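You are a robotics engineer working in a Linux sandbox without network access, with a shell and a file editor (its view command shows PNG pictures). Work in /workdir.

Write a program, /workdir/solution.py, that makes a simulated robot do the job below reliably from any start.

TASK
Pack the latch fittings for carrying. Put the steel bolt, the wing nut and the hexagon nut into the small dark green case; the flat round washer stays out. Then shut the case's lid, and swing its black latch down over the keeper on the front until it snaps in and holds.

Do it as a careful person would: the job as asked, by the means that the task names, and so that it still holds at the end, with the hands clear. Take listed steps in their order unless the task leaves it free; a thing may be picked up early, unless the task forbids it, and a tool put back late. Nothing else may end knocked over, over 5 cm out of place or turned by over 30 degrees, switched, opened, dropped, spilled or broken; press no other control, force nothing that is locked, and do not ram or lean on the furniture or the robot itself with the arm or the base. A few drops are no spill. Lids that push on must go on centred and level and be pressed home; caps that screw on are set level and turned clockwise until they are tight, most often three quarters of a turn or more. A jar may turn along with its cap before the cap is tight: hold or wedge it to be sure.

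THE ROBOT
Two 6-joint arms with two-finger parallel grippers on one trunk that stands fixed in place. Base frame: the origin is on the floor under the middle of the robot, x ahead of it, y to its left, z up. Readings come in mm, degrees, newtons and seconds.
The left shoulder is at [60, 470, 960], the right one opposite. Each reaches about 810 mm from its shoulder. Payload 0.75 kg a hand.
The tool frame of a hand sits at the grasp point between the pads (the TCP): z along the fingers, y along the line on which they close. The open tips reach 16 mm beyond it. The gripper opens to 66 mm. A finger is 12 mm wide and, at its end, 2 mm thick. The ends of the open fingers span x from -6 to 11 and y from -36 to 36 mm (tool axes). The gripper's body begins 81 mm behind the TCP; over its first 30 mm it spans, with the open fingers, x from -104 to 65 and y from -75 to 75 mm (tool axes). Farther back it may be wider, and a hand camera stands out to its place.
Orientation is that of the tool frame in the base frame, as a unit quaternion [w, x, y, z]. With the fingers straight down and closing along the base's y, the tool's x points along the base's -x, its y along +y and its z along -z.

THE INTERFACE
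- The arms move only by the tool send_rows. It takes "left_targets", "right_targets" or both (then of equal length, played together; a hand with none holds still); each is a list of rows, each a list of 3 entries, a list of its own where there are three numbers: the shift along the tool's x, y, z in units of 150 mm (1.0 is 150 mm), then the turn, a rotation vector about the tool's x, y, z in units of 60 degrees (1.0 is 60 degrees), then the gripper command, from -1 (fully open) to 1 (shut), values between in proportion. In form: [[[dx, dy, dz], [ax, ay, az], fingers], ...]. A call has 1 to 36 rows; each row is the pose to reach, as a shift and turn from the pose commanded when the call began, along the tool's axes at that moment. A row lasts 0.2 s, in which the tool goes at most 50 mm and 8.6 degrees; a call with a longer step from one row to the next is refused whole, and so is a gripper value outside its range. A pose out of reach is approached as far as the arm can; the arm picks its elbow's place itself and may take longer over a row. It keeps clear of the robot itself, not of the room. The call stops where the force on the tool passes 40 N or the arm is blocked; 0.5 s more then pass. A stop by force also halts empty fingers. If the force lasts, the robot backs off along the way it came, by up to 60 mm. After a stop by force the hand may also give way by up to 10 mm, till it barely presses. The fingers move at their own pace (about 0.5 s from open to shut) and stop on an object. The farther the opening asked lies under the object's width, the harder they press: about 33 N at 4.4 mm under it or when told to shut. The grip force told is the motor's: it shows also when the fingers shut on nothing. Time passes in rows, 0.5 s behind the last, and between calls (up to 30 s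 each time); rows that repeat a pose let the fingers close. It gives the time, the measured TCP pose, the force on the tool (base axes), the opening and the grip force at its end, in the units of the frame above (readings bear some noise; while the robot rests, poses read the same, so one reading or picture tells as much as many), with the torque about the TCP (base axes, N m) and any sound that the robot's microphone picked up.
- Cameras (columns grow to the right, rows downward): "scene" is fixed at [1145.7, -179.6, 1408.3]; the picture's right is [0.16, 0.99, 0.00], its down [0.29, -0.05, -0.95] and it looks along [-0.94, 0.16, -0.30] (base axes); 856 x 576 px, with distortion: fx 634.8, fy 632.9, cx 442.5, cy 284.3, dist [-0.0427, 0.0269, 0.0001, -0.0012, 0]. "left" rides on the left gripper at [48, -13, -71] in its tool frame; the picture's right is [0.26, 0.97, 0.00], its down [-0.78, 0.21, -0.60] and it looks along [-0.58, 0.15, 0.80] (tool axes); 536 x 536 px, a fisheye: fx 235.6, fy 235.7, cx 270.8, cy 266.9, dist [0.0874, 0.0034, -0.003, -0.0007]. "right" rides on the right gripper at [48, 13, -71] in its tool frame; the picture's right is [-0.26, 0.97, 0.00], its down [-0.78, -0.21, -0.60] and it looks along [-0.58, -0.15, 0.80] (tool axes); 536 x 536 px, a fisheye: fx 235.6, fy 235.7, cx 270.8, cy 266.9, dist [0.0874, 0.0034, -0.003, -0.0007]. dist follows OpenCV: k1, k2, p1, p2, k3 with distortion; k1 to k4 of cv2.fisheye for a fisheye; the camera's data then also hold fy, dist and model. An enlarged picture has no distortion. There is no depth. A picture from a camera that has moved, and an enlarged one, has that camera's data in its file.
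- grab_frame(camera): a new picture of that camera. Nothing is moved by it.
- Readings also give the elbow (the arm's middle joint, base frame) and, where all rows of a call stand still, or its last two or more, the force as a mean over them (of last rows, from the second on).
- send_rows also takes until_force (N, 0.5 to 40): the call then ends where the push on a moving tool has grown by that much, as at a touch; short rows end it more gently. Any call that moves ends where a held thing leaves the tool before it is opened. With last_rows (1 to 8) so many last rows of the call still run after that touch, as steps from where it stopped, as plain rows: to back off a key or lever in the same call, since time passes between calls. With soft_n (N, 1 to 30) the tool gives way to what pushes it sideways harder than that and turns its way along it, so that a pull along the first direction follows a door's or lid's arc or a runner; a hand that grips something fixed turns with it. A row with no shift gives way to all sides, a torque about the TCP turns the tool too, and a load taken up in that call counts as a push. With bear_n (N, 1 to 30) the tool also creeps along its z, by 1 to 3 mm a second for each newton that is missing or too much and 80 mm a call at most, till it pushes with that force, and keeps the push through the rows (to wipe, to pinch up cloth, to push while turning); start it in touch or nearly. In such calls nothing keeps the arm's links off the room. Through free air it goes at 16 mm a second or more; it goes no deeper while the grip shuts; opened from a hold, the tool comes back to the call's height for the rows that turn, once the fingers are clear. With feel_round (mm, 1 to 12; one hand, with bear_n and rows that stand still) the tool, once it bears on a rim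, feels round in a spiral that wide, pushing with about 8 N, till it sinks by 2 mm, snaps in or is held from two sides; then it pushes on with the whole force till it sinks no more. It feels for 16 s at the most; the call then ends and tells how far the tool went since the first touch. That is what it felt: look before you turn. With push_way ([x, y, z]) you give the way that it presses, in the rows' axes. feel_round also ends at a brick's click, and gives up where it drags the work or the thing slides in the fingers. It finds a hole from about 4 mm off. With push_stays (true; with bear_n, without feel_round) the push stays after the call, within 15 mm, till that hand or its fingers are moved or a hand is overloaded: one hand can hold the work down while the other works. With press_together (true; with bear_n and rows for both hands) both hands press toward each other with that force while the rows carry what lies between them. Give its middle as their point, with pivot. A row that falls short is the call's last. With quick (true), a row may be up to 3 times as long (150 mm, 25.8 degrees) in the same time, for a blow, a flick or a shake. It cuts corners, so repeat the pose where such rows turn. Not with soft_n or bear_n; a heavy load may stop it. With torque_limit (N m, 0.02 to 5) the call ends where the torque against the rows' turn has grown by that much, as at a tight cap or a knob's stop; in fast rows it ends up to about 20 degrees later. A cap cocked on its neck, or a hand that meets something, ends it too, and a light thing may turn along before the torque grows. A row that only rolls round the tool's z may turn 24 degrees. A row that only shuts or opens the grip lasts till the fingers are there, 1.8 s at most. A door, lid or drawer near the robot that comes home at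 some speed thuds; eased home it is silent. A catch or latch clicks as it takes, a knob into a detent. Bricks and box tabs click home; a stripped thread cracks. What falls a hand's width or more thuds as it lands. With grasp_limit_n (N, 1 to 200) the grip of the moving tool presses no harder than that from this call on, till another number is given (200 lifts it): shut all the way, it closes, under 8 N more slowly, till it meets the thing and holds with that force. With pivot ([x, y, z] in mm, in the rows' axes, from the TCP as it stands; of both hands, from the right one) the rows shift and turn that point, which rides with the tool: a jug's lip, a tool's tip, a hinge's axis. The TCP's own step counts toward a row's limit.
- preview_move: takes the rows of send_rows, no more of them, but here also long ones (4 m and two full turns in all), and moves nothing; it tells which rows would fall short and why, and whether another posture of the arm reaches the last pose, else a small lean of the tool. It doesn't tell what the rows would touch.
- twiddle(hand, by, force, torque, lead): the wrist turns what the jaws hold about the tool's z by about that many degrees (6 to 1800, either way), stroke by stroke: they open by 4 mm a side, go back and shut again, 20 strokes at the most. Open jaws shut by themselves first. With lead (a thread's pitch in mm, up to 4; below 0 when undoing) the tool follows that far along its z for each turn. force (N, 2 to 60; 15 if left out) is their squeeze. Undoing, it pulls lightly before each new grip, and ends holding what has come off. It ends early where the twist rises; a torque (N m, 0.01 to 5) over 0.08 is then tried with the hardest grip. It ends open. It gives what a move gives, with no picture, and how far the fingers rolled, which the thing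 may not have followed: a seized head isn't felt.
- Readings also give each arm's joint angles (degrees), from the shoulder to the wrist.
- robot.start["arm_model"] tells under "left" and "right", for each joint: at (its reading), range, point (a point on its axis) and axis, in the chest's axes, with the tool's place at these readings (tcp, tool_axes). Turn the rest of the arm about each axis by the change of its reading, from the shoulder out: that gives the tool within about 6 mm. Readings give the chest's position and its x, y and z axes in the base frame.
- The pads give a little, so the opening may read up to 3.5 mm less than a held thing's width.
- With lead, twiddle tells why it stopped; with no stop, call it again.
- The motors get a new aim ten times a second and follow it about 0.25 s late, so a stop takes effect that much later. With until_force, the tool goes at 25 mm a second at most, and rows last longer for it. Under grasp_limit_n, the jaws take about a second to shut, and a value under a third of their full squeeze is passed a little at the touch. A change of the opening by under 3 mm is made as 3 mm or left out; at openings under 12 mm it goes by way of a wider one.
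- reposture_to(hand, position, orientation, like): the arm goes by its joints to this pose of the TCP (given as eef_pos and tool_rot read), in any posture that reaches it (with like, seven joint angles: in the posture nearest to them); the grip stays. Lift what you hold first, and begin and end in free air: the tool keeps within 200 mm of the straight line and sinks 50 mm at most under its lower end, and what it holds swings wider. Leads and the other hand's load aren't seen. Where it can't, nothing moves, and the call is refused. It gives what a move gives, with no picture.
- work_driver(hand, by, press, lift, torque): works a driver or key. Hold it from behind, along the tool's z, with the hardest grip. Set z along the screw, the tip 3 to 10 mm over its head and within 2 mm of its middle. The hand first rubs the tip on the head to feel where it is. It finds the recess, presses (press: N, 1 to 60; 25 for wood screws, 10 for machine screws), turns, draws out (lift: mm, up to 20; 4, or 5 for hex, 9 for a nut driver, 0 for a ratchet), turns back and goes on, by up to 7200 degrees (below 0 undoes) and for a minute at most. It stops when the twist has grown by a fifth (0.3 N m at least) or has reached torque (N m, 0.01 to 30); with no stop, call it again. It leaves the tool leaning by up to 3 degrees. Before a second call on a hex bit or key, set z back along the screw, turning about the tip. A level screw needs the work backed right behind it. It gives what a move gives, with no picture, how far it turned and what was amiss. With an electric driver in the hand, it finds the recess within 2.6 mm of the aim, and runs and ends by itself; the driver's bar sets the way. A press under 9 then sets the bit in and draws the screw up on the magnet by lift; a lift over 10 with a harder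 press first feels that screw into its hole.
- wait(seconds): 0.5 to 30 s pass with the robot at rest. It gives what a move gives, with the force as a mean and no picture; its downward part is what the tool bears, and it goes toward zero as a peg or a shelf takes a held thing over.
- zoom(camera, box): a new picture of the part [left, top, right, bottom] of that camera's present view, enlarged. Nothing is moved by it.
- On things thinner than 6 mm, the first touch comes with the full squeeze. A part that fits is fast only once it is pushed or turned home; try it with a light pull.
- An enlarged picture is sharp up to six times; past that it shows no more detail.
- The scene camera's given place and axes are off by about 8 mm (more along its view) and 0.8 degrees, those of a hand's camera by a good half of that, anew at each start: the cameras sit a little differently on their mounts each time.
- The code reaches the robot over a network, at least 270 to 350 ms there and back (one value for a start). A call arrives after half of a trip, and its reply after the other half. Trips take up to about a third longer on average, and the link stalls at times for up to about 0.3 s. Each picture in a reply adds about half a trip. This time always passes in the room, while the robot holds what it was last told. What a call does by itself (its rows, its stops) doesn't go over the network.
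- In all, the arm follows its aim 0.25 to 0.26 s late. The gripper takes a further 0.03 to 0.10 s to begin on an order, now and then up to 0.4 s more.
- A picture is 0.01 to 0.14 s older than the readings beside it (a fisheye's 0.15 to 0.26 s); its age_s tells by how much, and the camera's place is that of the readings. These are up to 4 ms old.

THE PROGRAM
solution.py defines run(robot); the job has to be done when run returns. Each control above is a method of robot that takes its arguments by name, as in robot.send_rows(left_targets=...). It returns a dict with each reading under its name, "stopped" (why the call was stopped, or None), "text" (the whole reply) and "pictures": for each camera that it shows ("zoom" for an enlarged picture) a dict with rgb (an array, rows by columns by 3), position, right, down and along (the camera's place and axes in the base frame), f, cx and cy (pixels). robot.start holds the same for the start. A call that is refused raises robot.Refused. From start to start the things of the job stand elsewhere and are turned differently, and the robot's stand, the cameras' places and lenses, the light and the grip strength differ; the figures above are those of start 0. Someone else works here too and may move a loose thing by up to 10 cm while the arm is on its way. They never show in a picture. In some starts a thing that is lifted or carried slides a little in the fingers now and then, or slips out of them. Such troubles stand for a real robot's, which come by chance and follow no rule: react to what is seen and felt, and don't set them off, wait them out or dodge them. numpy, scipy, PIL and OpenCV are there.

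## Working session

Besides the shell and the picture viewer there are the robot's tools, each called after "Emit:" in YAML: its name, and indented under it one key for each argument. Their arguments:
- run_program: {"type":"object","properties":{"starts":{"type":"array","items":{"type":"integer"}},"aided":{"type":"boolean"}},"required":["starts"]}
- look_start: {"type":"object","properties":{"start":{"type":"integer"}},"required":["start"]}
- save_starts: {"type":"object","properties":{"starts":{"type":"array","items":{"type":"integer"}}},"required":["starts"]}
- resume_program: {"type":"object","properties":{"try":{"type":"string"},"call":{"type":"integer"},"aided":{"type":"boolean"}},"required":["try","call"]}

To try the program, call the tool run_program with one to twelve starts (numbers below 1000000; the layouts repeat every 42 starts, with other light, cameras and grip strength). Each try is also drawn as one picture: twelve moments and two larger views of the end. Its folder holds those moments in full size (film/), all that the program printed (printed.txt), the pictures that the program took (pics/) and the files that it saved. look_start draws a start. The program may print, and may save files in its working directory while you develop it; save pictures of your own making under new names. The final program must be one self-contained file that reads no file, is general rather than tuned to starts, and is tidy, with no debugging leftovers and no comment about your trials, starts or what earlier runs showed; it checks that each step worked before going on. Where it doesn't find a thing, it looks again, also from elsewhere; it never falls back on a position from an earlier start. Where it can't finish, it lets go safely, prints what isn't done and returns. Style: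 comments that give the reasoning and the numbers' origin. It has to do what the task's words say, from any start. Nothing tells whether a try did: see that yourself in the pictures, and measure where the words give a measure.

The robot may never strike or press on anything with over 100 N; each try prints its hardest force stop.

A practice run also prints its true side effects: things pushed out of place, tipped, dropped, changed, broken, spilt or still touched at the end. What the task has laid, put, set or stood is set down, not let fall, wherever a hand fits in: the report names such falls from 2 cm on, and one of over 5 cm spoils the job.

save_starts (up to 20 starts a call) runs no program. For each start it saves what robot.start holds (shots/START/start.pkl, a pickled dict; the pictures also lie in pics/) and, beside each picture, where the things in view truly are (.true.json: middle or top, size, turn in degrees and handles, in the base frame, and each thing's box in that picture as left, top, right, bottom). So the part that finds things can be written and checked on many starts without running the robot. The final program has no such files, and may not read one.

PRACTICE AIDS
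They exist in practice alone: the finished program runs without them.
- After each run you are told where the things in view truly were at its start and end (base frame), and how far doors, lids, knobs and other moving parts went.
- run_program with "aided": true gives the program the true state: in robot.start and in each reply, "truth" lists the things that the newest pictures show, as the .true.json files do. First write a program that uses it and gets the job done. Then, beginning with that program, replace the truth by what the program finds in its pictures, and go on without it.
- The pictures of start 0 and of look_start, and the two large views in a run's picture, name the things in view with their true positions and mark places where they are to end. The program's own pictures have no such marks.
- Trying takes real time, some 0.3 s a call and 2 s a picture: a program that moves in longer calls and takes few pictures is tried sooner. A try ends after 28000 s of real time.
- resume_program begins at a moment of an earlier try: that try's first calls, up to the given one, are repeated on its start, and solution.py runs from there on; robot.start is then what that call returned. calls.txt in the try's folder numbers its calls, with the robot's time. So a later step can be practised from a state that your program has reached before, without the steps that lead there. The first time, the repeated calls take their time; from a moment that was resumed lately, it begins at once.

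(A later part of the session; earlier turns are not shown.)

```bash
cd /workdir && cat src/d_robot.py dev/devlog.py dev/exp15.py
```

```text
# ---------------------------------------------------------------------------
# The robot: what is believed about its errors, and how its arms are moved
# ---------------------------------------------------------------------------

class Belief:
    """A Kalman filter for the case's place and for the error in each arm's readings.

    An arm's error is taken as fixed offsets of its joints plus a remainder at the tool, which drifts
    as the arm moves. State: the case (x, y, yaw), then per arm 6 offsets and 6 for the remainder.
    """
    FIRST = {"left": 3, "right": 15}

    def __init__(self):
        arm = [0.7, 1.2, 1.2, 2, 2, 3] + [4, 4, 4, 0.6, 0.6, 0.6]      # gives the stated 2 to 6 degrees
        self.mean = np.r_[450.0, 0, 0, np.zeros(24)]
        self.covariance = np.diag(np.r_[300, 300, 30, arm, arm] ** 2.0)

    @property
    def case(self):
        return Pose.on_board(self.mean[:3])

    def selector(self, hand, reading):
        """The map from the state to this reading's error (6) and the case's place (3)."""
        first, H = self.FIRST[hand], np.zeros((9, len(self.mean)))
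        H[:6, first:first + 6] = joint_jacobian(hand, inverse(hand, reading)[0])
        H[:6, first + 6:first + 12] = np.eye(6)
        H[6:, :3] = np.eye(3)
        return H

    def error(self, hand, reading):
        return self.selector(hand, reading)[:6] @ self.mean

    def loosen_arm(self, hand, share):
        # Between looks 250 mm apart the remainder changes by about 3 mm and half a degree: that is a share of 1.
        index = self.FIRST[hand] + 6 + np.arange(6)
        self.covariance[index, index] += share * np.array([3, 3, 3, 0.5, 0.5, 0.5]) ** 2

    def loosen_case(self, shift, yaw):
        self.covariance[[0, 1, 2], [0, 1, 2]] += np.array([shift, shift, yaw], float) ** 2

    def absorb(self, H, mean, covariance):
        """Takes over a fit that began from this belief's prior for H @ state."""
        prior = H @ self.covariance @ H.T
        gain = self.covariance @ H.T @ np.linalg.inv(prior)
        self.mean = self.mean + gain @ (mean - H @ self.mean)
        self.covariance = self.covariance - gain @ (prior - covariance) @ gain.T
        self.covariance = (self.covariance + self.covariance.T) / 2


class Link:
    """The connection to the robot; it keeps the newest readings and the sounds heard so far."""

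    def __init__(self, robot):
        self.robot, self.readings, self.sounds = robot, robot.start, []

    def send(self, commands, **options):
        """One call that plays commanded poses, given by arm. Tells why it ended early, or None."""
        rows = {arm.hand + "_targets": [arm.row(pose) for pose in poses] for arm, poses in commands.items()}
        self.readings = self.robot.send_rows(**rows, **options)
        if self.readings.get("heard"):
            self.sounds.append(str(self.readings["heard"]))
        why = self.readings["stopped"] or ("out of reach" if "out of reach" in self.readings["text"] else None)
        for arm, poses in commands.items():     # after a stop the robot holds about where it has got to
            arm.command, arm.command_known = (arm.reading, False) if why else (poses[-1], arm.command_known)
        return why


def dead_band(q):
    """The least and most by which the joints' commands can lead them (degrees) before they slip.
    Measured in free air; the shoulder's band is widest, and grows with the weight that it holds out."""
    out = 306 * np.sin(np.radians(q[1] + 11.3)) + 300 * np.sin(np.radians(q[1] + q[2]))
    return (np.array([-0.15, -0.2 - 0.0038 * out, -0.3, -0.15, -0.45, -0.1]),
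            np.array([0.15, 1.05 - 0.0025 * out, 0.4, 0.15, 0.1, 0.1]))


class Arm:
    """One arm. Poses given to it are true poses; it allows for the believed error of its readings
    and for the friction in its soft joints. Moves return why they ended early, or None."""
    JOINT_ENDS = np.array([[-170, -100, 27, -172, -100, -173], [170, 68, 175, 172, 125, 173]])
    STIFFNESS = np.array([2.8, 2.8, 4, 1.5, 2, 1])      # N m for each degree by which a command leads its joint

    def __init__(self, link, belief, hand):
        self.link, self.belief, self.hand = link, belief, hand
        self.side = 1 if hand == "left" else -1
        self.command = self.home = self.last_look = self.reading
        self.command_known = True
        self.lens = Picture(link.robot.start["pictures"][hand])
        self.mount = self.reading.inverse() @ self.lens.told
        self.opening, self.load = FULL_GAP, np.zeros((0, 3))      # load: the points of a held part, in the tool's frame

    @property
    def reading(self):
        w, x, y, z = self.link.readings[self.hand + "_tool_rot"]
        return Pose(self.link.readings[self.hand + "_eef_pos"], Rotation.from_quat([x, y, z, w]).as_matrix())

    @property
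    def pose(self):
        return self.reading.nudged(self.belief.error(self.hand, self.reading))

    @property
    def gap(self):
        return self.link.readings[self.hand + "_finger_gap"]

    @property
    def dropped(self):
        """Whether the part that the hand should hold has slipped out."""
        return len(self.load) > 0 and self.gap < 2.5

    def angles(self, pose):
        return inverse(self.hand, pose)[0]

    def aim(self, pose):
        """The reading at which the tool truly has this pose."""
        aim = pose
        for _ in range(2):
            aim = pose.nudged(-self.belief.error(self.hand, aim))
        return aim

    def row(self, command):
        step = self.command.inverse() @ command
        return [(step.p / 150).tolist(), (turn_between(np.eye(3), step.R) / 60).tolist(), 1 - 2 * self.opening / FULL_GAP]

    def play(self, commands, **options):
        """Sends commanded poses as rows, split to stay within 50 mm and 8.6 degrees a row and 36 rows a call."""
        queue = []
        for start, end in zip([self.command] + commands, commands):
            twist = start.twist_to(end)
            parts = int(max(np.linalg.norm(twist[:3]) / 47, np.linalg.norm(twist[3:]) / 8)) + 1
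            queue += [start.nudged(twist * (i + 1) / parts) for i in range(parts)]
        while queue:
            # A rotation vector folds over at half a turn, so a call ends before that.
            near = [np.linalg.norm(turn_between(self.command.R, pose.R)) < 150 for pose in queue[:36]]
            count = near.index(False) if False in near else len(near)
            if why := self.link.send({self: queue[:count]}, **options):
                return why
            queue = queue[count:]
        return None

    def follow(self, aims, rest=0, **options):
        """Leads the readings through these poses: where a joint turns back, its command is taken
        briskly across the dead band. A lead found beyond the band is kept for a short way."""
        last = self.angles(self.reading)
        lead = self.angles(self.command) - last
        excess = lead - np.clip(lead, *dead_band(last))
        commands = []
        for q in map(self.angles, aims):
            excess *= np.exp(-np.abs(q - last) / 10)
            low, high = dead_band(q)
            lead = np.clip(lead + 8 * (q - last), low + np.minimum(excess, 0), high + np.maximum(excess, 0))
            commands.append(forward(self.hand, np.clip(q + lead, *self.JOINT_ENDS))[0])
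            last = q
        self.lead = lead
        return self.play(commands + commands[-1:] * rest, **options)

    def glide(self, pose, speed=60, rest=1, **options):
        """A straight move with a soft start and end; `speed` is its mean in mm/s."""
        start = self.reading
        twist = start.twist_to(self.aim(pose))
        count = int(np.ceil(max(np.linalg.norm(twist[:3]) / (0.2 * speed), np.linalg.norm(twist[3:]) / 4, 1)))
        return self.follow([start.nudged(share * twist) for share in eased(count)], rest, **options)

    def settle(self, pose, tolerance=2.0):
        """Takes up what the joints have trailed."""
        for _ in range(3):
            if np.linalg.norm(self.pose.out(TIP) - pose.out(TIP)) < tolerance or self.glide(pose):
                break

    def travel(self, goal, room, stride=42):
        """A move through free air round what stands on the board."""
        for _ in range(3):      # with the arm stretched, friction alone can read as a force that stops it
            points = np.concatenate([hand_points(self.gap), hand_points(self.opening), self.load])
            stations = route(self.hand, self.pose, goal, points, room)
            why = self.follow(joint_path(self.hand, [self.reading] + [self.aim(pose) for pose in stations[1:]], stride), 1)
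            if not why or self.dropped:
                break
        if not why and not self.command_known:      # after a free move the joints trail by what the model says
            self.command, self.command_known = forward(self.hand, self.angles(self.reading) + self.lead)[0], True
        return why

    def pressing(self, shifts, forces):
        """Commands that carry the tool by these shifts while its joints, as springs, press with these forces."""
        start, commands = self.reading, []
        last = self.angles(start)
        lead = np.clip(self.angles(self.command) - last, *dead_band(last))
        for shift, force in zip(shifts, forces):
            q = self.angles(start.shifted(shift))
            lead = np.clip(lead + 8 * (q - last), *dead_band(q))
            torques = np.degrees(joint_jacobian(self.hand, q)[:3]).T @ force / 1000
            commands.append(forward(self.hand, q + lead + torques / self.STIFFNESS)[0])
            last = q
        return commands

    def set_opening(self, opening, **options):
        self.opening, self.load = float(np.clip(opening, 0, FULL_GAP)), np.zeros((0, 3))
        self.play([self.command] * 3, **options)

    def sight(self, picture):
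        moved = np.linalg.norm(self.last_look.twist_to(self.reading) * [1, 1, 1, 3, 3, 3])
        self.belief.loosen_arm(self.hand, min(1.0, 0.02 + moved / 250))
        self.last_look = self.reading
        H = self.belief.selector(self.hand, self.reading)[:6]
        return Sight(picture, self.reading, self.mount, self.gap, H @ self.belief.mean, H @ self.belief.covariance @ H.T)

    def look(self):
        return self.sight(Picture(self.link.robot.grab_frame(camera=self.hand)["pictures"][self.hand]))

    def zoom(self, point, radius):
        """An enlarged picture of what lies within `radius` mm of a point."""
        seen = (self.pose @ self.mount).into(point)
        half = int(np.clip(radius * self.lens.focal[0] / np.linalg.norm(seen), 45, 200))    # 45 px is the sixfold limit
        left, top = np.clip(self.lens.pixels(seen) - half, 0, self.lens.size - 2 * half).astype(int).tolist()
        reply = self.link.robot.zoom(camera=self.hand, box=[left, top, left + 2 * half, top + 2 * half])
        return self.sight(Picture(reply["pictures"]["zoom"]))


import pickle, time, traceback
np.set_printoptions(linewidth=200, suppress=True, precision=1, legacy='1.25')
LOG=open('notes.txt','w'); REC=None
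def note(*a):
    print(f"[{len(REC.log)-1} p{REC.pics}]",*a,file=LOG,flush=True)
class Rec:
    """dev only: records calls"""
    def __init__(s, robot):
        global REC; REC=s
        s.r=robot; s.start=robot.start; s.Refused=robot.Refused; s.log=[('start',{},robot.start)]; s.known={t['name']:t for t in robot.start.get('truth',[])}; s.pics=0
    def __getattr__(s, name):
        def call(**kw):
            o=getattr(s.r,name)(**kw); s.log.append((name,kw,{k:v for k,v in o.items() if k!='pictures'})); s.pics+=len(o.get('pictures') or {})
            for t in o.get('truth') or []:
                k=s.known.get(t['name'])
                if k and t['name'] in ('small case','bolt','nut','wing nut','washer') and name!='send_rows' and (np.linalg.norm(np.subtract(t['centre'],k['centre']))>2.5): note('   TRUE',t['name'],k['centre'],'->',t['centre'],t['yaw'],t['tilt'])
                if name!='send_rows' or not k: s.known[t['name']]=t
            if name=='send_rows':
                e=extra(o)
                if e or o['stopped']: note('   REPLY',o['stopped'],e)
            return o
        return call
    def state(s):
        T={t['name']:t for t in s.log[-1][2].get('truth') or []}
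        c=T.get('small case')
        return f"{c and c['centre']} {c and c['yaw']} t{c and c['tilt']} lid {T.get('small case lid',{}).get('now')} latch {T.get('small case latch',{}).get('now')}" if T else ''
    def save(s): pickle.dump(s.log,open('log.pkl','wb'))
def extra(o):
    known=('clock','left_','right_','chest','left joints','right joints','stopped')
    return [l[:150] for l in o['text'].split('\n') if l and not l.startswith(known)]
_fit_case=fit_case; FITS=[]
def fit_case(sight,lid,prior,cov,search):
    f=_fit_case(sight,lid,prior,cov,search)
    FITS.append(dict(pic=REC.pics,rgb=sight.picture.rgb.astype(np.uint8),lens={k:v for k,v in vars(sight.picture).items() if k not in('rgb','told')},reading=(sight.reading.p,sight.reading.R),mount=(sight.mount.p,sight.mount.R),gap=sight.gap,error=sight.error,lid=lid,prior=prior,cov=cov,search=search,truth=dict(REC.known),res=f and (f.found,f.seen,f.params)))
    return f
def run(robot):
    robot=Rec(robot); job=Closer(robot); t=time.time()
    try:
        for hand in ('right','left'):
            arm=job.use(hand); job.find_case(arm); job.seat_camera(arm)
        job.shut_lid(); note(robot.state()); job.latch_lid()
    except Exception: note(traceback.format_exc()); print('EXC')
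    print('latched',job.link.sounds,len(robot.log),robot.pics,round(time.time()-t)); robot.save(); pickle.dump(FITS,open('fits.pkl','wb'))
```

```bash
cd /workdir && cat src/e_job.py
```

```text
# ---------------------------------------------------------------------------
# The job
# ---------------------------------------------------------------------------

FITTINGS = ("bolt", "wing nut", "nut")      # the largest first, while the case has the most room


class Unfinished(Exception):
    """The job can't go on; the message says why."""


class Bench:
    """What is known about the things on the board, and the ways of looking at them."""

    def __init__(self, robot):
        self.link, self.belief = Link(robot), Belief()
        self.arms = {hand: Arm(self.link, self.belief, hand) for hand in SHOULDER}
        self.at_work = set()                        # the hands that are away from their rest
        self.fixtures = []                          # blocks beside the board, known once the case is found
        self.lid, self.latch = LID_OPEN, LATCH_OPEN
        self.loose, self.packed = {}, {}            # parts by name: on the board, and in the case's frame

    @property
    def case(self):
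        return self.belief.case

    @property
    def case_place(self):
        return self.belief.mean[:3].copy()

    @property
    def missing(self):
        return [name for name in FITTINGS if name not in self.loose and name not in self.packed]

    def room(self, but=None):
        parts = [part.block for part in self.loose.values() if part.name != but]
        return Room(self.case, self.lid, self.latch, parts + self.fixtures)

    def use(self, *hands):
        """The first of these arms; any other goes back to its rest, out of the way."""
        for hand in sorted(self.at_work - set(hands)):
            self.arms[hand].travel(self.arms[hand].home, self.room())
        self.at_work = set(hands)
        return self.arms[hands[0]] if hands else None

    def see_case(self, arm, sight=None, lids=()):
        """Corrects the belief from a picture, and tells whether the case was made out in it. It is
        sought where it should be, then a little beside that and, from far enough off, anywhere, since
        someone may have moved it. Of the angles in `lids`, the one that fits best is taken as the lid's."""
        sight = sight or arm.look()
        self.belief.loosen_case(1, 0.5)
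        H = self.belief.selector(arm.hand, arm.reading)
        stages = [(0, 0, 12), (25, 8, 30)] if self.fixtures else []        # mm, degrees, the most surprise
        if sight.camera().p[2] > BOARD_Z + 300:
            stages.append((100, 20, 40))
        for moved, turned, most_surprise in stages:
            covariance = H @ self.belief.covariance @ H.T + np.diag(np.r_[np.zeros(6), moved, moved, turned] ** 2)
            fits = {lid: fit_case(sight, lid, H @ self.belief.mean, covariance, search=moved > 50) for lid in lids or [self.lid]}
            lid, fit = max(fits.items(), key=lambda entry: entry[1].found if entry[1] else 0)
            note("case", arm.hand, moved, [(k, f.found, f.seen) for k, f in fits.items() if f], fit and fit.found and (round(fit.surprise), fit.params - H @ self.belief.mean))
            # A right fit finds over 60 % of the outline in the picture, a wrong one under 45 %.
            if fit and fit.found >= 60 and fit.share > 0.55 and fit.surprise < most_surprise:
                self.belief.loosen_case(moved, turned)
                self.belief.absorb(H, fit.params, fit.covariance)
                sight.error, sight.covariance, self.lid = fit.params[:6], fit.covariance[:6, :6], lid
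                self.fixtures = self.fixtures or [(Pose(self.case.p, np.eye(3)), BENCH_TOOLS)]
                return True
        return False

    def find_case(self, arm, lids=()):
        """Seeks the case from high up, turning the hand if it doesn't show."""
        for swing in (0, -30, 30):
            arm.travel(overview(arm.hand, swing), self.room())
            if self.see_case(arm, lids=lids):
                return True
        return False

    def check_case(self, arm, lids=()):
        """A look at the case from where the hand is, else from high up."""
        if not self.see_case(arm, lids=lids) and not self.find_case(arm, lids):
            raise Unfinished("the case is no longer to be seen")

    def case_stays(self, arm):
        """A last look before touching the case: whether it still stands where it was."""
        believed = self.case_place
        return self.see_case(arm) and np.linalg.norm(self.case_place - believed) < 10

    def approach(self, arm, pose):
        """Brings a hand to a pose in the case's frame and checks the case's place from there. False if
        the hand has lost its load, or the case has been moved so that what was planned no longer holds."""
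        planned = self.case_place
        arm.travel(self.case @ pose, self.room())
        if arm.dropped:
            return False
        self.check_case(arm)
        if np.linalg.norm(self.case_place - planned) > 20:
            return False
        if np.linalg.norm(arm.pose.p - self.case.out(pose.p)) > 30:
            arm.travel(self.case @ pose, self.room())
        return not arm.dropped and np.linalg.norm(arm.pose.p - self.case.out(pose.p)) < 30

    def seat_camera(self, arm):
        """Learns how the camera sits on the hand, with the fingertips before the board beside the case."""
        fits = []
        for ahead, aside in ((-60, 230), (0, 190), (50, 240)):
            spot = np.array([min(self.case.p[0], 400) + ahead, np.clip(self.case.p[1] + arm.side * aside, -380, 310), BOARD_Z])
            R = pointing(bearing(arm.hand, spot), 15)
            arm.travel(at_tip(spot - 100 * R @ unit(TIP - arm.mount.p), R), self.room())
            sight = arm.look()
            fits.append(fit_mount(sight.picture, arm.mount, arm.gap))
            note("mount", arm.hand, fits[-1].params, fits[-1].found, fits[-1].seen)
            if fits[-1].share > 0.9:
                break
        best = max(fits, key=lambda fit: fit.found)
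        if best.share > 0.7:
            arm.mount = arm.mount.nudged(best.params)
            self.belief.loosen_arm(arm.hand, 2)     # what was learnt so far took the camera's error for the arm's
        self.see_case(arm, arm.sight(sight.picture))

    def examine(self, arm, spot):
        """Enlarges a spot of the board and notes the fittings there. The case's corners can look like
        a nut, so nothing green counts."""
        sight = arm.zoom([*spot[:2], BOARD_Z + 5], 55)
        green = sight.greenness()
        found = [part for part in recognise(sight, spot[:2], 28)
                 if sample(green, sight.pixels(part.frame.out(part.shape.points))).mean() < 0.25]
        note("examine", arm.hand, spot[:2], [(part.name, part.shape.toppled, round(part.score, 1), part.place) for part in found])
        for part in found:
            self.loose[part.name] = part
            self.packed.pop(part.name, None)
        return found

    def scan(self, arm, sight, most=7):
        """Examines the marks on the board that a wide picture shows, until nothing is missing."""
        known = []
        for spot in BoardMap(sight, self.case, self.lid).marks():
            if most == 0 or not self.missing and "washer" in self.loose:
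                break
            if all(part.distance(spot) > 15 for part in known + list(self.loose.values())):
                known += self.examine(arm, spot)
                most -= 1

    def view_of(self, points):
        """The better hand's viewpoint for some points in the case's frame."""
        views = [Viewpoint(hand, arm.mount, self.case.out(points), self.room()) for hand, arm in self.arms.items()]
        return min(views, key=lambda view: view.cost)

    def lookouts(self, thorough):
        """Hands and poses to search from: the overviews, then views of what the case hides."""
        for hand in SHOULDER:
            yield hand, overview(hand)
        if thorough:
            for x, y in ((115, 0), (0, 115), (0, -115), (-110, 0), (170, 130), (170, -130), (230, 0)):
                if (view := self.view_of([[x, y, 5]])).possible:
                    yield view.hand, view.pose
            for hand in SHOULDER:
                for swing in (-35, 35):
                    yield hand, overview(hand, swing)

    def look_from(self, hand, pose):
        arm = self.use(hand)
        arm.opening = FULL_GAP
        arm.travel(pose, self.room())
        sight = arm.look()
        self.see_case(arm, sight)
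        return arm, sight

    def search(self, thorough):
        """Looks over the board until no fitting is missing."""
        lookouts = self.lookouts(thorough)
        while self.missing and (lookout := next(lookouts, None)):
            self.scan(*self.look_from(*lookout))

    def look_inside(self):
        """The fittings that show on the case's floor, by name and in the case's frame."""
        view = self.view_of(grid([-25, 35], [-40, 40], [6]))
        if not view.possible:
            return {}
        arm, _ = self.look_from(view.hand, view.pose)
        found = recognise(arm.zoom(self.case.out([5, 0, 5]), 80), self.case.p[:2], 55)
        places = [self.case.inverse() @ part.frame for part in found]
        note("inside", [(part.name, part.shape.toppled, round(part.score, 1), place.p[:2]) for part, place in zip(found, places)])
        return {part.name: Part(part.shape, [*place.p[:2], yaw_of(place.R)]) for part, place in zip(found, places)
                if part.name in FITTINGS and block_distance(place.p, CAVITY) < 0}

    def survey(self):
        """The first look round, in which each hand also learns its camera's seat."""
        if not any(self.find_case(self.use(hand)) for hand in ("right", "left")):
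            raise Unfinished("the case was not found")
        for hand in ("right", "left"):
            self.scan(*self.look_from(hand, overview(hand)))
            self.seat_camera(self.arms[hand])


class Packer(Bench):
    """Puts the fittings into the case."""

    def __init__(self, robot):
        super().__init__(robot)
        self.slid = np.zeros(3)     # how far the hands have moved the case from where it stood

    def pack_all(self):
        for _ in range(16):
            self.search(thorough=True)
            if not self.waiting:
                self.take_stock()
            if not self.waiting:
                break
            self.pack(self.waiting[0])
        if self.waiting or self.missing:
            raise Unfinished(f"not found: {self.missing}, not taken: {self.waiting}")

    @property
    def waiting(self):
        return [name for name in FITTINGS if name in self.loose]

    def take_stock(self):
        """Checks the case's contents. A fitting that was let go inside but doesn't show may lie against
        another; it counts as packed unless it turns up on the board."""
        released, self.packed = self.packed, self.look_inside()
        self.search(thorough=False)
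        self.packed.update({name: released[name] for name in self.missing if name in released})

    def pack(self, name):
        """One attempt. What it changes is noted in `loose` and `packed`."""
        grasp = self.choose_grasp(name)
        grasp = grasp and self.pick(grasp)
        if grasp:
            arm = self.arms[grasp.hand]
            try:
                self.set_down(arm, grasp)
            finally:
                if len(arm.load):
                    self.give_up(arm, grasp)

    def choose_grasp(self, name):
        """The easier hand's grasp. Where neither hand can well both take the part and reach into the
        case, or the part lies under the open lid, the case is slid to a better place first."""
        for may_slide in (True, False):
            grasps = [Grasp(hand, self.loose[name], self.room(but=name)).choose() for hand in SHOULDER]
            cost, grasp = min(((g.cost + stretch_cost(g.hand, self.case), g) for g in grasps), key=lambda entry: entry[0])
            note("grasp", name, grasp.hand, round(cost, 1), grasp.values, round(grasp.free), round(grasp.slack))
            if not may_slide or cost < 4.2:
                break
            slides = [Slide(g, self.case_place, list(self.loose.values())) for g in grasps if g.free > 0]
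            slide = min(slides, key=lambda slide: slide.cost, default=None)
            if not slide or slide.cost > cost - 1:
                break
            if not self.slide(slide.place - self.case_place):
                return None
        return grasp if grasp.possible else None

    def slide(self, change):
        """Slides the open case by its side wall. Tells whether it got hold of it."""
        arm = self.use(slide_cost(self.case_place, self.case_place + change, self.loose.values())[1])
        grip = wall_grip(arm.hand)
        above = grip.shifted(-55 * grip.R[:, 2])
        arm.opening = WALL_OPENING
        if not self.approach(arm, above):
            return False
        start = self.case_place
        arm.settle(self.case @ above)
        arm.glide(self.case @ grip)
        arm.set_opening(0, grasp_limit_n=15)        # ample for the light case, and kind to its plastic
        note("wall", arm.gap, change, (arm.pose.p - self.case.out(grip.p)))
        held = arm.gap > 1.5 and np.linalg.norm(arm.pose.p - self.case.out(grip.p)) < 15
        if held:
            steps = int(np.linalg.norm(change * [1, 1, 2]) / 7) + 3
            arm.follow([arm.aim(Pose.on_board(start + share * change) @ grip) for share in eased(steps)], rest=1)
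            dragged = arm.pose @ grip.inverse()
            self.belief.mean[:3] = [*dragged.p[:2], yaw_of(dragged.R)]
            self.slid += self.case_place - start
        self.belief.loosen_case(6, 4)
        arm.set_opening(WALL_OPENING, grasp_limit_n=200)
        arm.glide(self.case @ above)
        believed = self.case_place
        self.check_case(arm)
        if held and np.linalg.norm(self.case_place - believed) < 30:      # more would be someone else's doing
            self.slid += self.case_place - believed
        note("slid", self.slid)
        return held

    def restore_case(self):
        """Slides the case back to about where it stood."""
        for _ in range(3):
            if np.linalg.norm(self.slid * [1, 1, 1.5]) < 24:
                return
            start, parts = self.case_place, self.loose.values()

            def cost(off):
                return slide_cost(start, start - self.slid + off, parts)[0] + (np.linalg.norm(off * [1, 1, 2]) / 28) ** 4

            self.slide(cheapest(cost, [(-22, 22), (-22, 22), (-8, 8)], tries=60) - self.slid)

    def look_for(self, arm, part):
        """A close look at a part, where it should be and then round there. None if it is gone."""
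        del self.loose[part.name]
        for match in self.examine(arm, part.place):
            if match.name == part.name:
                H = self.belief.selector(arm.hand, arm.reading)[:6]
                self.belief.absorb(H, match.fit.params[:6], match.fit.covariance[:6, :6])
                return match
        self.scan(arm, arm.look(), most=4)
        return self.loose.get(part.name)

    def pick(self, grasp):
        """Takes a part from the board. Gives the grasp as it was made, or None."""
        arm, name = self.use(grasp.hand), grasp.part.name
        for _ in range(4):
            arm.opening = grasp.opening
            arm.travel(grasp.before, self.room())
            part = self.look_for(arm, grasp.part)
            if not part or np.linalg.norm(part.place[:2] - grasp.part.place[:2]) > 40:
                return None
            grasp = Grasp(arm.hand, part, self.room(but=name)).choose(grasp)
            if not grasp.possible:
                return None
            if np.linalg.norm(arm.pose.twist_to(grasp.before) * [1, 1, 1, 2, 2, 2]) < 25:
                break
        else:
            return None
        arm.opening = grasp.opening
        arm.settle(grasp.before)
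        self.touch_down(arm, grasp.pose)
        if abs(grasp.pose.R[2, 1]) > 0.08:      # on a slope the lower fingertip rises as it closes
            arm.set_opening(part.shape.width + 7)
            self.touch_down(arm, grasp.pose)
        arm.set_opening(0)
        note("gripped", name, arm.gap)
        if arm.gap < 0.45 * part.shape.width:
            arm.set_opening(grasp.opening)
            arm.glide(grasp.before)
            return None
        del self.loose[name]
        arm.load = grasp.held.out(part.shape.points)
        arm.glide(grasp.before)
        return grasp

    @staticmethod
    def touch_down(arm, pose):
        """Lowers the fingertips until the board stops them; the soft arm then presses with a few newtons."""
        for depth in (5, 10, 15):
            arm.glide(pose.shifted(-depth * UP), 45)
            note("  touch", depth, pose.R.T @ (arm.pose.p - pose.p), (arm.pose.p - pose.p)[2].round(1))
            if arm.pose.p[2] > pose.p[2] - depth + 3:
                break

    def set_down(self, arm, grasp):
        """Sets the held part down on the case's floor, if it can."""
        for _ in range(3):
            if arm.dropped:
                return
            placing = Placing(grasp, self.room(), list(self.packed.values()), len(self.packed) < len(FITTINGS) - 1)
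            note("placing", round(placing.cost, 1), np.array([placing.free, placing.slack, placing.fall, placing.apart]), placing.rest.place)
            if not placing.possible:
                return
            if not self.approach(arm, placing.entry):
                continue
            entry, pose = self.case @ placing.entry, self.case @ placing.pose
            arm.settle(entry)
            arm.glide(pose)
            arm.settle(pose, 3)
            note("  down", arm.pose.p - pose.p, arm.gap)
            # A hand that something has stopped higher up would let the part fall too far.
            if arm.dropped or arm.pose.p[2] - pose.p[2] + placing.fall < 42:
                arm.set_opening(max(placing.opening, arm.gap + 8))
                self.packed[grasp.part.name] = placing.rest
                note("packed", grasp.part.name)
            arm.glide(entry)
            if not len(arm.load):
                return

    def give_up(self, arm, grasp):
        """Lays a part back where it was taken. If it has slipped out, looks round for it instead."""
        if not arm.dropped:
            arm.travel(grasp.before, self.room())
        if arm.dropped:
            under = self.case.into(arm.pose.out(TIP))
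            note("DROPPED", grasp.part.name, under)
            if block_distance(under, CAVITY) < 0:
                self.packed[grasp.part.name] = Part(grasp.part.shape, [*under[:2], 0])
            arm.set_opening(grasp.opening)
            self.scan(arm, arm.look(), most=3)
        else:
            self.touch_down(arm, grasp.pose)
            self.loose[grasp.part.name] = grasp.part
            arm.set_opening(grasp.opening)
            arm.glide(grasp.before)
```

```bash
cd /workdir && cat src/a_geometry.py src/c_room.py
```

```text
import cv2
import numpy as np
from scipy.spatial import ConvexHull
from scipy.spatial.transform import Rotation

# ---------------------------------------------------------------------------
# Frames and shapes. Lengths are in mm, angles in degrees.
# ---------------------------------------------------------------------------

BOARD_Z = 921.0     # top of the white work board; each look corrects the hand's height over it
UP = np.array([0.0, 0.0, 1.0])


def turn(vector):
    return cv2.Rodrigues(np.radians(np.asarray(vector, float)))[0]


def turn_between(start, end):
    """The rotation vector (base axes) that takes one orientation to another."""
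    return Rotation.from_matrix(end @ start.T).as_rotvec(degrees=True)


def yaw_of(R):
    return np.degrees(np.arctan2(R[1, 0], R[0, 0]))


def unit(v):
    v = np.asarray(v, float)
    return v / (np.linalg.norm(v, axis=-1, keepdims=True) + 1e-12)


def wrap(angle, period=360.0):
    return (angle + period / 2) % period - period / 2


class Pose:
    """A rigid frame: origin p, axes R (as columns)."""

    def __init__(self, p, R):
        self.p, self.R = np.array(p, float), np.array(R, float)

    @staticmethod
    def on_board(place):
        """The frame of a thing that stands on the board at (x, y, yaw)."""
        return Pose([place[0], place[1], BOARD_Z], turn([0, 0, place[2]]))

    def __matmul__(self, other):
        return Pose(self.out(other.p), self.R @ other.R)

    def inverse(self):
        return Pose(-self.p @ self.R, self.R.T)

    def out(self, points):
        return np.asarray(points, float) @ self.R.T + self.p

    def into(self, points):
        return (np.asarray(points, float) - self.p) @ self.R

    def shifted(self, shift):
        return Pose(self.p + shift, self.R)

    def nudged(self, twist):
        """Shifted by twist[:3] and turned about its own origin by twist[3:]."""
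        return Pose(self.p + twist[:3], turn(twist[3:6]) @ self.R)

    def twist_to(self, other):
        return np.r_[other.p - self.p, turn_between(self.R, other.R)]


class Solid:
    """A convex piece of a model, able to tell its outline from any viewpoint."""

    def __init__(self, points):
        self.points = np.asarray(points, float)
        hull = ConvexHull(self.points)
        self.faces = hull.equations
        self.planes = np.unique(hull.equations.round(4), axis=0)
        edges = np.array([(corners[k - 1], corners[k - 2], i, j)
                          for i, (corners, beside) in enumerate(zip(hull.simplices, hull.neighbors))
                          for k, j in enumerate(beside)
                          if j > i and self.faces[i, :3] @ self.faces[j, :3] < 0.99999])
        self.ends, self.sides = self.points[edges[:, :2]], edges[:, 2:]

    def rim(self, eye, step, creases=False):
        """Points on the outline (and on sharp creases that face the eye), with the direction along
        it and the one out of the piece."""
        facing = (self.faces[:, :3] @ eye + self.faces[:, 3] > 0)[self.sides]
        on_rim = facing[:, 0] != facing[:, 1]
        if creases:
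            on_rim |= facing.all(1) & (np.prod(self.faces[self.sides, :3], 1).sum(1) < 0.6)
        ends, sides = self.ends[on_rim], self.sides[on_rim]
        reach = np.r_[0, np.cumsum(np.linalg.norm(ends[:, 1] - ends[:, 0], axis=1))]
        at = np.arange(step / 2, reach[-1], step)
        edge = np.searchsorted(reach, at) - 1
        along = unit(ends[edge, 1] - ends[edge, 0])
        points = ends[edge, 0] + along * (at - reach[edge])[:, None]
        outward = unit(np.cross(along, points - eye))
        outward *= np.sign(np.sum(outward * self.faces[sides[edge], :3].sum(1), 1))[:, None]
        return points, along, outward

    def entry(self, eye, points):
        """Where the ray from the eye through each point enters the piece: 1 at the point, inf if it misses."""
        rate = (points - eye) @ self.planes[:, :3].T
        at = -(self.planes[:, :3] @ eye + self.planes[:, 3]) / np.where(np.abs(rate) < 1e-9, 1e-9, rate)
        enters = np.where(rate < 0, at, 0).max(1)
        return np.where(enters < np.where(rate >= 0, at, np.inf).min(1), enters, np.inf)


def first_entry(solids, eye, points):
    return np.min([np.full(len(points), np.inf)] + [s.entry(eye, points) for s in solids], axis=0)


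def outline(solids, eye, step):
    """The outline of several pieces together, as an array of (point, along, outward)."""
    pieces = []
    for solid in solids:
        rim = np.stack(solid.rim(eye, step), 1)
        others = [s for s in solids if s is not solid]
        pieces.append(rim[np.isinf(first_entry(others, eye, rim[:, 0] + 0.3 * step * rim[:, 2]))])
    return np.concatenate(pieces)


def box(x0, x1, y0, y1, z0, z1):
    return np.array([(x, y, z) for x in (x0, x1) for y in (y0, y1) for z in (z0, z1)], float)


def block_distance(points, sides, radius=0.0):
    """How far points lie outside a block (x from, x to, y from, ...) with rounded edges; negative inside."""
    beyond = [np.abs(points[..., k] - (low + high) / 2) - ((high - low) / 2 - radius)
              for k, (low, high) in enumerate(zip(sides[0::2], sides[1::2]))]
    outside = np.sqrt(sum(np.maximum(b, 0) ** 2 for b in beyond))
    return outside + np.minimum(np.maximum.reduce(beyond), 0) - radius


def rounded_rectangle(x0, x1, half_width, radius, z):
    y = half_width - radius
    corners = ((x1 - radius, y, 0), (x0 + radius, y, 90), (x0 + radius, -y, 180), (x1 - radius, -y, 270))
    return [(cx + radius * np.cos(a), cy + radius * np.sin(a), z)
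            for cx, cy, start in corners for a in np.radians(start + np.linspace(0, 90, 5))]


def shell(z_rim, z_end, taper, fillet):
    """One half of the case: a rounded tray that narrows from its rim to its closed end."""
    points = rounded_rectangle(-55.6, 65, 75.1, 14.5, z_rim)
    for a in np.radians([0, 30, 60, 90]):
        cut = fillet * (1 - np.cos(a))
        z = z_end + np.sign(z_rim - z_end) * fillet * (1 - np.sin(a))
        points += rounded_rectangle(-55.6 + taper + cut, 65 - taper - cut, 75.1 - taper - cut, 14.5 - cut, z)
    return np.array(points)


# The case, measured on enlarged pictures. Its frame stands on the board under its middle, with x
# from the keeper to the hinge. Lid and latch are given as they lie when shut.
HINGE = np.array([69.0, 0.0, 76.0])
LATCH_PIVOT = np.array([-61.0, 0.0, 86.0])
LID_OPEN, LATCH_OPEN = 105.0, 80.0
RIM_Z, LID_TOP_Z, FLOOR_Z = 75.0, 101.0, 3.0
BODY = [Solid(p) for p in (
    shell(RIM_Z, 0, 5.3, 7.4),
    box(-65, -50, -63, 63, 64, RIM_Z),              # the keeper
    box(-43, 53, -77.6, 77.6, 63.5, RIM_Z),         # ledges along the sides
    box(-56, -50, 63, 67.5, 12, 62), box(-56, -50, -67.5, -63, 12, 62))]   # ribs on the front
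LID = [shell(75.8, LID_TOP_Z, 6.6, 12), box(-64.6, -50, -21.5, 21.5, 81, 90)]
LATCH = [box(-71, -67.3, -16, 16, 43, 87.5), box(-67.3, -57.5, -16, 16, 56, 59)]


def lid_frame(lid):
    R = turn([0, lid, 0])
    return Pose(HINGE - R @ HINGE, R)


def latch_frame(lid, latch):
    R = turn([0, latch, 0])
    return lid_frame(lid) @ Pose(LATCH_PIVOT - R @ LATCH_PIVOT, R)


def case_solids(lid):
    return BODY + [Solid(lid_frame(lid).out(p)) for p in LID]


def latch_solids(lid, latch):
    return [Solid(latch_frame(lid, latch).out(p)) for p in LATCH]


# A finger in the tool frame, measured on the hand cameras' pictures: sections (z, x from, x to,
# y from, y to), with y counted outward from the pad. The middle of the tips lies beside the TCP.
FINGER = np.array([(16, -0.1, 9.8, 0.2, 1.9), (-24, -14, 18.5, 3.6, 19.3), (-54, -26, 27, 4, 27), (-70, -26, 24, 4, 27)])
TIP = np.array([4.9, 0.0, 16.0])
FULL_GAP = 66.0


def finger_solids(gap, sections):
    return [Solid([(x, side * (gap / 2 + y), z) for z, x0, x1, y0, y1 in sections for x in (x0, x1) for y in (y0, y1)])
            for side in (1, -1)]


# ---------------------------------------------------------------------------
# The arms: links of 306, 300 and 200 mm with a spherical wrist, as in the robot's arm model.
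# Joint angles are counted as for the right arm; the third, fixed joint is left out.
# ---------------------------------------------------------------------------

SHOULDER = {"left": np.array([60.0, 470.0, 960.0]), "right": np.array([60.0, -470.0, 960.0])}
UPPER_ARM, FOREARM, WRIST_TO_TCP = np.array([60.0, 0.0, 300.0]), 300.0, 200.0
TOOL_ON_WRIST = np.array([[0.0, 0, 1], [0, 1, 0], [-1, 0, 0]])


def forward(hand, q):
    """The tool's pose, and the axis and a point of each joint."""
    p, R, axes, points = SHOULDER[hand], np.eye(3), [], []
    links = ((2, q[0], 0), (1, q[1], UPPER_ARM), (1, q[2] - 90, [FOREARM, 0, 0]),
             (0, q[3], 0), (1, q[4], 0), (0, q[5], [WRIST_TO_TCP, 0, 0]))
    for axis, angle, link in links:
        axes.append(R[:, axis])
        points.append(p)
        R = R @ turn(np.eye(3)[axis] * angle)
        p = p + R @ (np.zeros(3) + link)
    return Pose(p, R @ TOOL_ON_WRIST), np.array(axes), np.array(points)


def inverse(hand, pose):
    """Joint angles for a pose (elbow up, wrist bent down), and the reach that is left over."""
    wrist = pose.p - WRIST_TO_TCP * pose.R[:, 2] - SHOULDER[hand]
    upper, span = np.linalg.norm(UPPER_ARM), np.linalg.norm(wrist)
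    spare = upper + FOREARM - span
    span = min(span, upper + FOREARM - 1e-3)
    rise = np.degrees(np.arctan2(wrist[2], np.hypot(wrist[0], wrist[1])))
    at_shoulder = np.degrees(np.arccos(np.clip((upper ** 2 + span ** 2 - FOREARM ** 2) / (2 * upper * span), -1, 1)))
    at_wrist = np.degrees(np.arccos(np.clip((FOREARM ** 2 + span ** 2 - upper ** 2) / (2 * FOREARM * span), -1, 1)))
    q0 = np.degrees(np.arctan2(wrist[1], wrist[0]))
    q1 = np.degrees(np.arctan2(UPPER_ARM[2], UPPER_ARM[0])) - rise - at_shoulder
    forearm_dip = at_wrist - rise
    M = (turn([0, 0, q0]) @ turn([0, forearm_dip, 0])).T @ pose.R @ TOOL_ON_WRIST.T
    wrist_angles = np.degrees([np.arctan2(M[1, 0], -M[2, 0]), np.arccos(np.clip(M[0, 0], -1, 1)),
                               np.arctan2(M[0, 1], M[0, 2])])
    return np.r_[q0, q1, forearm_dip - q1 + 90, wrist_angles], spare


def joint_jacobian(hand, q):
    """How a degree at each joint shifts (mm) and turns (degrees) the tool."""
    tool, axes, points = forward(hand, q)
    return np.r_[np.radians(np.cross(axes, tool.p - points)).T, axes.T]


# ---------------------------------------------------------------------------
# Keeping clear: the hand as points, the things on the board as blocks
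# ---------------------------------------------------------------------------

def skin(corners, step):
    """Points over the faces of a solid with eight corners, ordered as box() gives them."""
    corners = np.reshape(corners, (2, 2, 2, 3))
    lengths = [np.linalg.norm(np.diff(corners, axis=k), axis=-1).max() for k in range(3)]
    at = grid(*[np.linspace(0, 1, int(np.ceil(length / step)) + 1) for length in lengths])
    at = at[np.any((at == 0) | (at == 1), 1)]
    return np.einsum("ni,nj,nk,ijkd->nd", *[np.c_[1 - at[:, k], at[:, k]] for k in range(3)], corners)


# The gripper behind its fingers (tool frame), measured on pictures and checked against the data sheet.
HAND_BODY = np.concatenate([skin(box(*sides), 12) for sides in (
    (-25, 25, -76, 76, -100, -65), (-35, 35, -76, 76, -108, -100),      # the fingers' rail and its plate
    (35, 66, -25, 25, -92, -68), (-104, -35, -23, 23, -135, -85),       # the two cameras
    (-35, 25, -28, 28, -225, -108))])                                   # the wrist
FINGER_SKIN = np.concatenate([skin([(x, y, z) for z, x0, x1, y0, y1 in pair for x in (x0, x1) for y in (y0, y1)], step)
                              for pair, step in zip(zip(FINGER, FINGER[1:]), (4, 7, 10))])


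def hand_points(gap):
    finger = FINGER_SKIN + [0, gap / 2, 0]
    return np.concatenate([finger, finger * [1, -1, 1], HAND_BODY])


CAVITY = (-47, 56, -66, 66, -100, 500)      # inside the walls; the height over the floor is planned apart
BENCH_TOOLS = (-150, 400, 430, 900, -200, 110)      # from the case's place: the tall things left of the board


class Room:
    """What stands on the board: the case with its lid and latch, and other blocks as (frame, sides)."""

    def __init__(self, case, lid, latch, blocks=()):
        self.case = case
        self.blocks = [(case @ lid_frame(lid), (-56, 66, -75, 75, RIM_Z, LID_TOP_Z), 8)]
        if latch is not None:
            self.blocks.append((case @ latch_frame(lid, latch), (-71, -57, -16, 16, 43, 90), 0))
        self.blocks += [(frame, sides, 0) for frame, sides in blocks]

    def distance(self, points):
        local = self.case.into(points)
        tray = np.maximum(block_distance(local, (-57, 65, -77.6, 77.6, -50, RIM_Z + 7), 7), local[..., 2] - RIM_Z)
        nearest = [np.maximum(tray, -block_distance(local, CAVITY, 8)),
                   block_distance(local, (-65, -50, -63, 63, 64, RIM_Z)),       # the keeper
                   block_distance(local, (65, 73, -64, 64, 72, 80))]            # the hinge
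        return np.min(nearest + [block_distance(frame.into(points), *block) for frame, *block in self.blocks], axis=0)

    def slack(self, pose, points):
        """The least room round these tool points. The farther from the fingertips, the less surely
        their place is known (about 3 degrees), and only the tips may come down to the board."""
        placed, back = pose.out(points), np.sqrt((points - TIP) ** 2 @ np.ones(3))
        over_board = np.where(points[:, 2] < -20, placed[:, 2] - BOARD_Z, np.inf)
        return float((np.minimum(self.distance(placed), over_board) - 0.05 * back).min())


DOWN = np.diag([-1.0, 1.0, -1.0])


def pointing(azimuth, tilt, roll=0.0):
    """A tool orientation: fingers leaning out of straight down by `tilt`, toward `azimuth`."""
    return turn([0, 0, azimuth]) @ turn([0, -tilt, 0]) @ DOWN @ turn([0, 0, roll])


def at_tip(point, R):
    """The tool's pose with the middle of its fingertips at this point."""
    return Pose(np.asarray(point, float) - R @ TIP, R)


def bearing(hand, point):
    x, y = np.asarray(point[:2]) - SHOULDER[hand][:2]
    return np.degrees(np.arctan2(y, x))


def freedom(hand, pose):
    """How well the arm reaches a pose: the least margin (mm or degrees) to its stretched length,
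    to the ends of its joints and to the straight wrist, where the forearm would have to spin."""
    q, spare = inverse(hand, pose)
    return min(spare, q[1] + 80, 165 - q[2], 160 - abs(q[3]), 2 * (q[4] - 8), 133 - q[4], 175 - abs(q[5]))


def eased(count):
    return (1 - np.cos(np.linspace(0, np.pi, count + 1)[1:])) / 2


def joint_path(hand, stations, stride):
    """Poses along straight lines in joint space, which keep the wrist off its ends, with steps of at
    most `stride` mm and 7 degrees (a row may have 50 mm and 8.6 degrees)."""
    path = []
    angles = [inverse(hand, pose)[0] for pose in stations]
    for start, end in zip(angles, angles[1:]):
        count = 2
        while True:
            leg = [forward(hand, start + share * (end - start))[0] for share in np.r_[0, eased(count)]]
            steps = np.array([a.twist_to(b) for a, b in zip(leg, leg[1:])])
            excess = max(np.linalg.norm(steps[:, :3], axis=1).max() / stride, np.linalg.norm(steps[:, 3:], axis=1).max() / 7)
            if excess <= 1:
                break
            count = int(count * excess) + 1
        path += leg[1:]
    return path


def drawn_back(hand, pose, rise):
    """A pose higher up, pulled toward the shoulder as far as the reach demands."""
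    inward = -turn([0, 0, bearing(hand, pose.p)])[:, 0]
    for back in range(0, 300, 15):
        raised = pose.shifted(rise * UP + back * inward)
        if inverse(hand, raised)[1] > 10:
            break
    return raised


def route(hand, start, goal, points, room):
    """Stations from start to goal: the plainest way that keeps clear, else the clearest one."""
    ends = [(pose.p, room.slack(pose, points) - 3) for pose in (start, goal)]

    def spare(pose):        # 25 mm of room is wanted, but less near an end that hasn't as much
        return room.slack(pose, points) - min(25, *(slack + 0.2 * np.linalg.norm(pose.p - p) for p, slack in ends))

    leaves, arrives = ([[], [pose.shifted(-70 * pose.R[:, 2])]] + [[drawn_back(hand, pose, rise)] for rise in (50, 110, 190)]
                       + [[pose.shifted(-90 * pose.R[:, 2]), drawn_back(hand, pose.shifted(-90 * pose.R[:, 2]), 130)]]
                       for pose in (start, goal))
    ways = [[start, *leave, *arrive[::-1], goal] for leave in leaves for arrive in arrives
            if all(freedom(hand, pose) > 0 for pose in leave + arrive)]
    ways.sort(key=lambda way: sum(np.linalg.norm(a.p - b.p) + 30 for a, b in zip(way, way[1:])))
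    best = (-np.inf, ways[0])
    for way in ways:
        least = min(map(spare, joint_path(hand, way, 25)))
        if least >= 0:
            return way
        best = max(best, (least, way), key=lambda entry: entry[0])
    return best[1]
```

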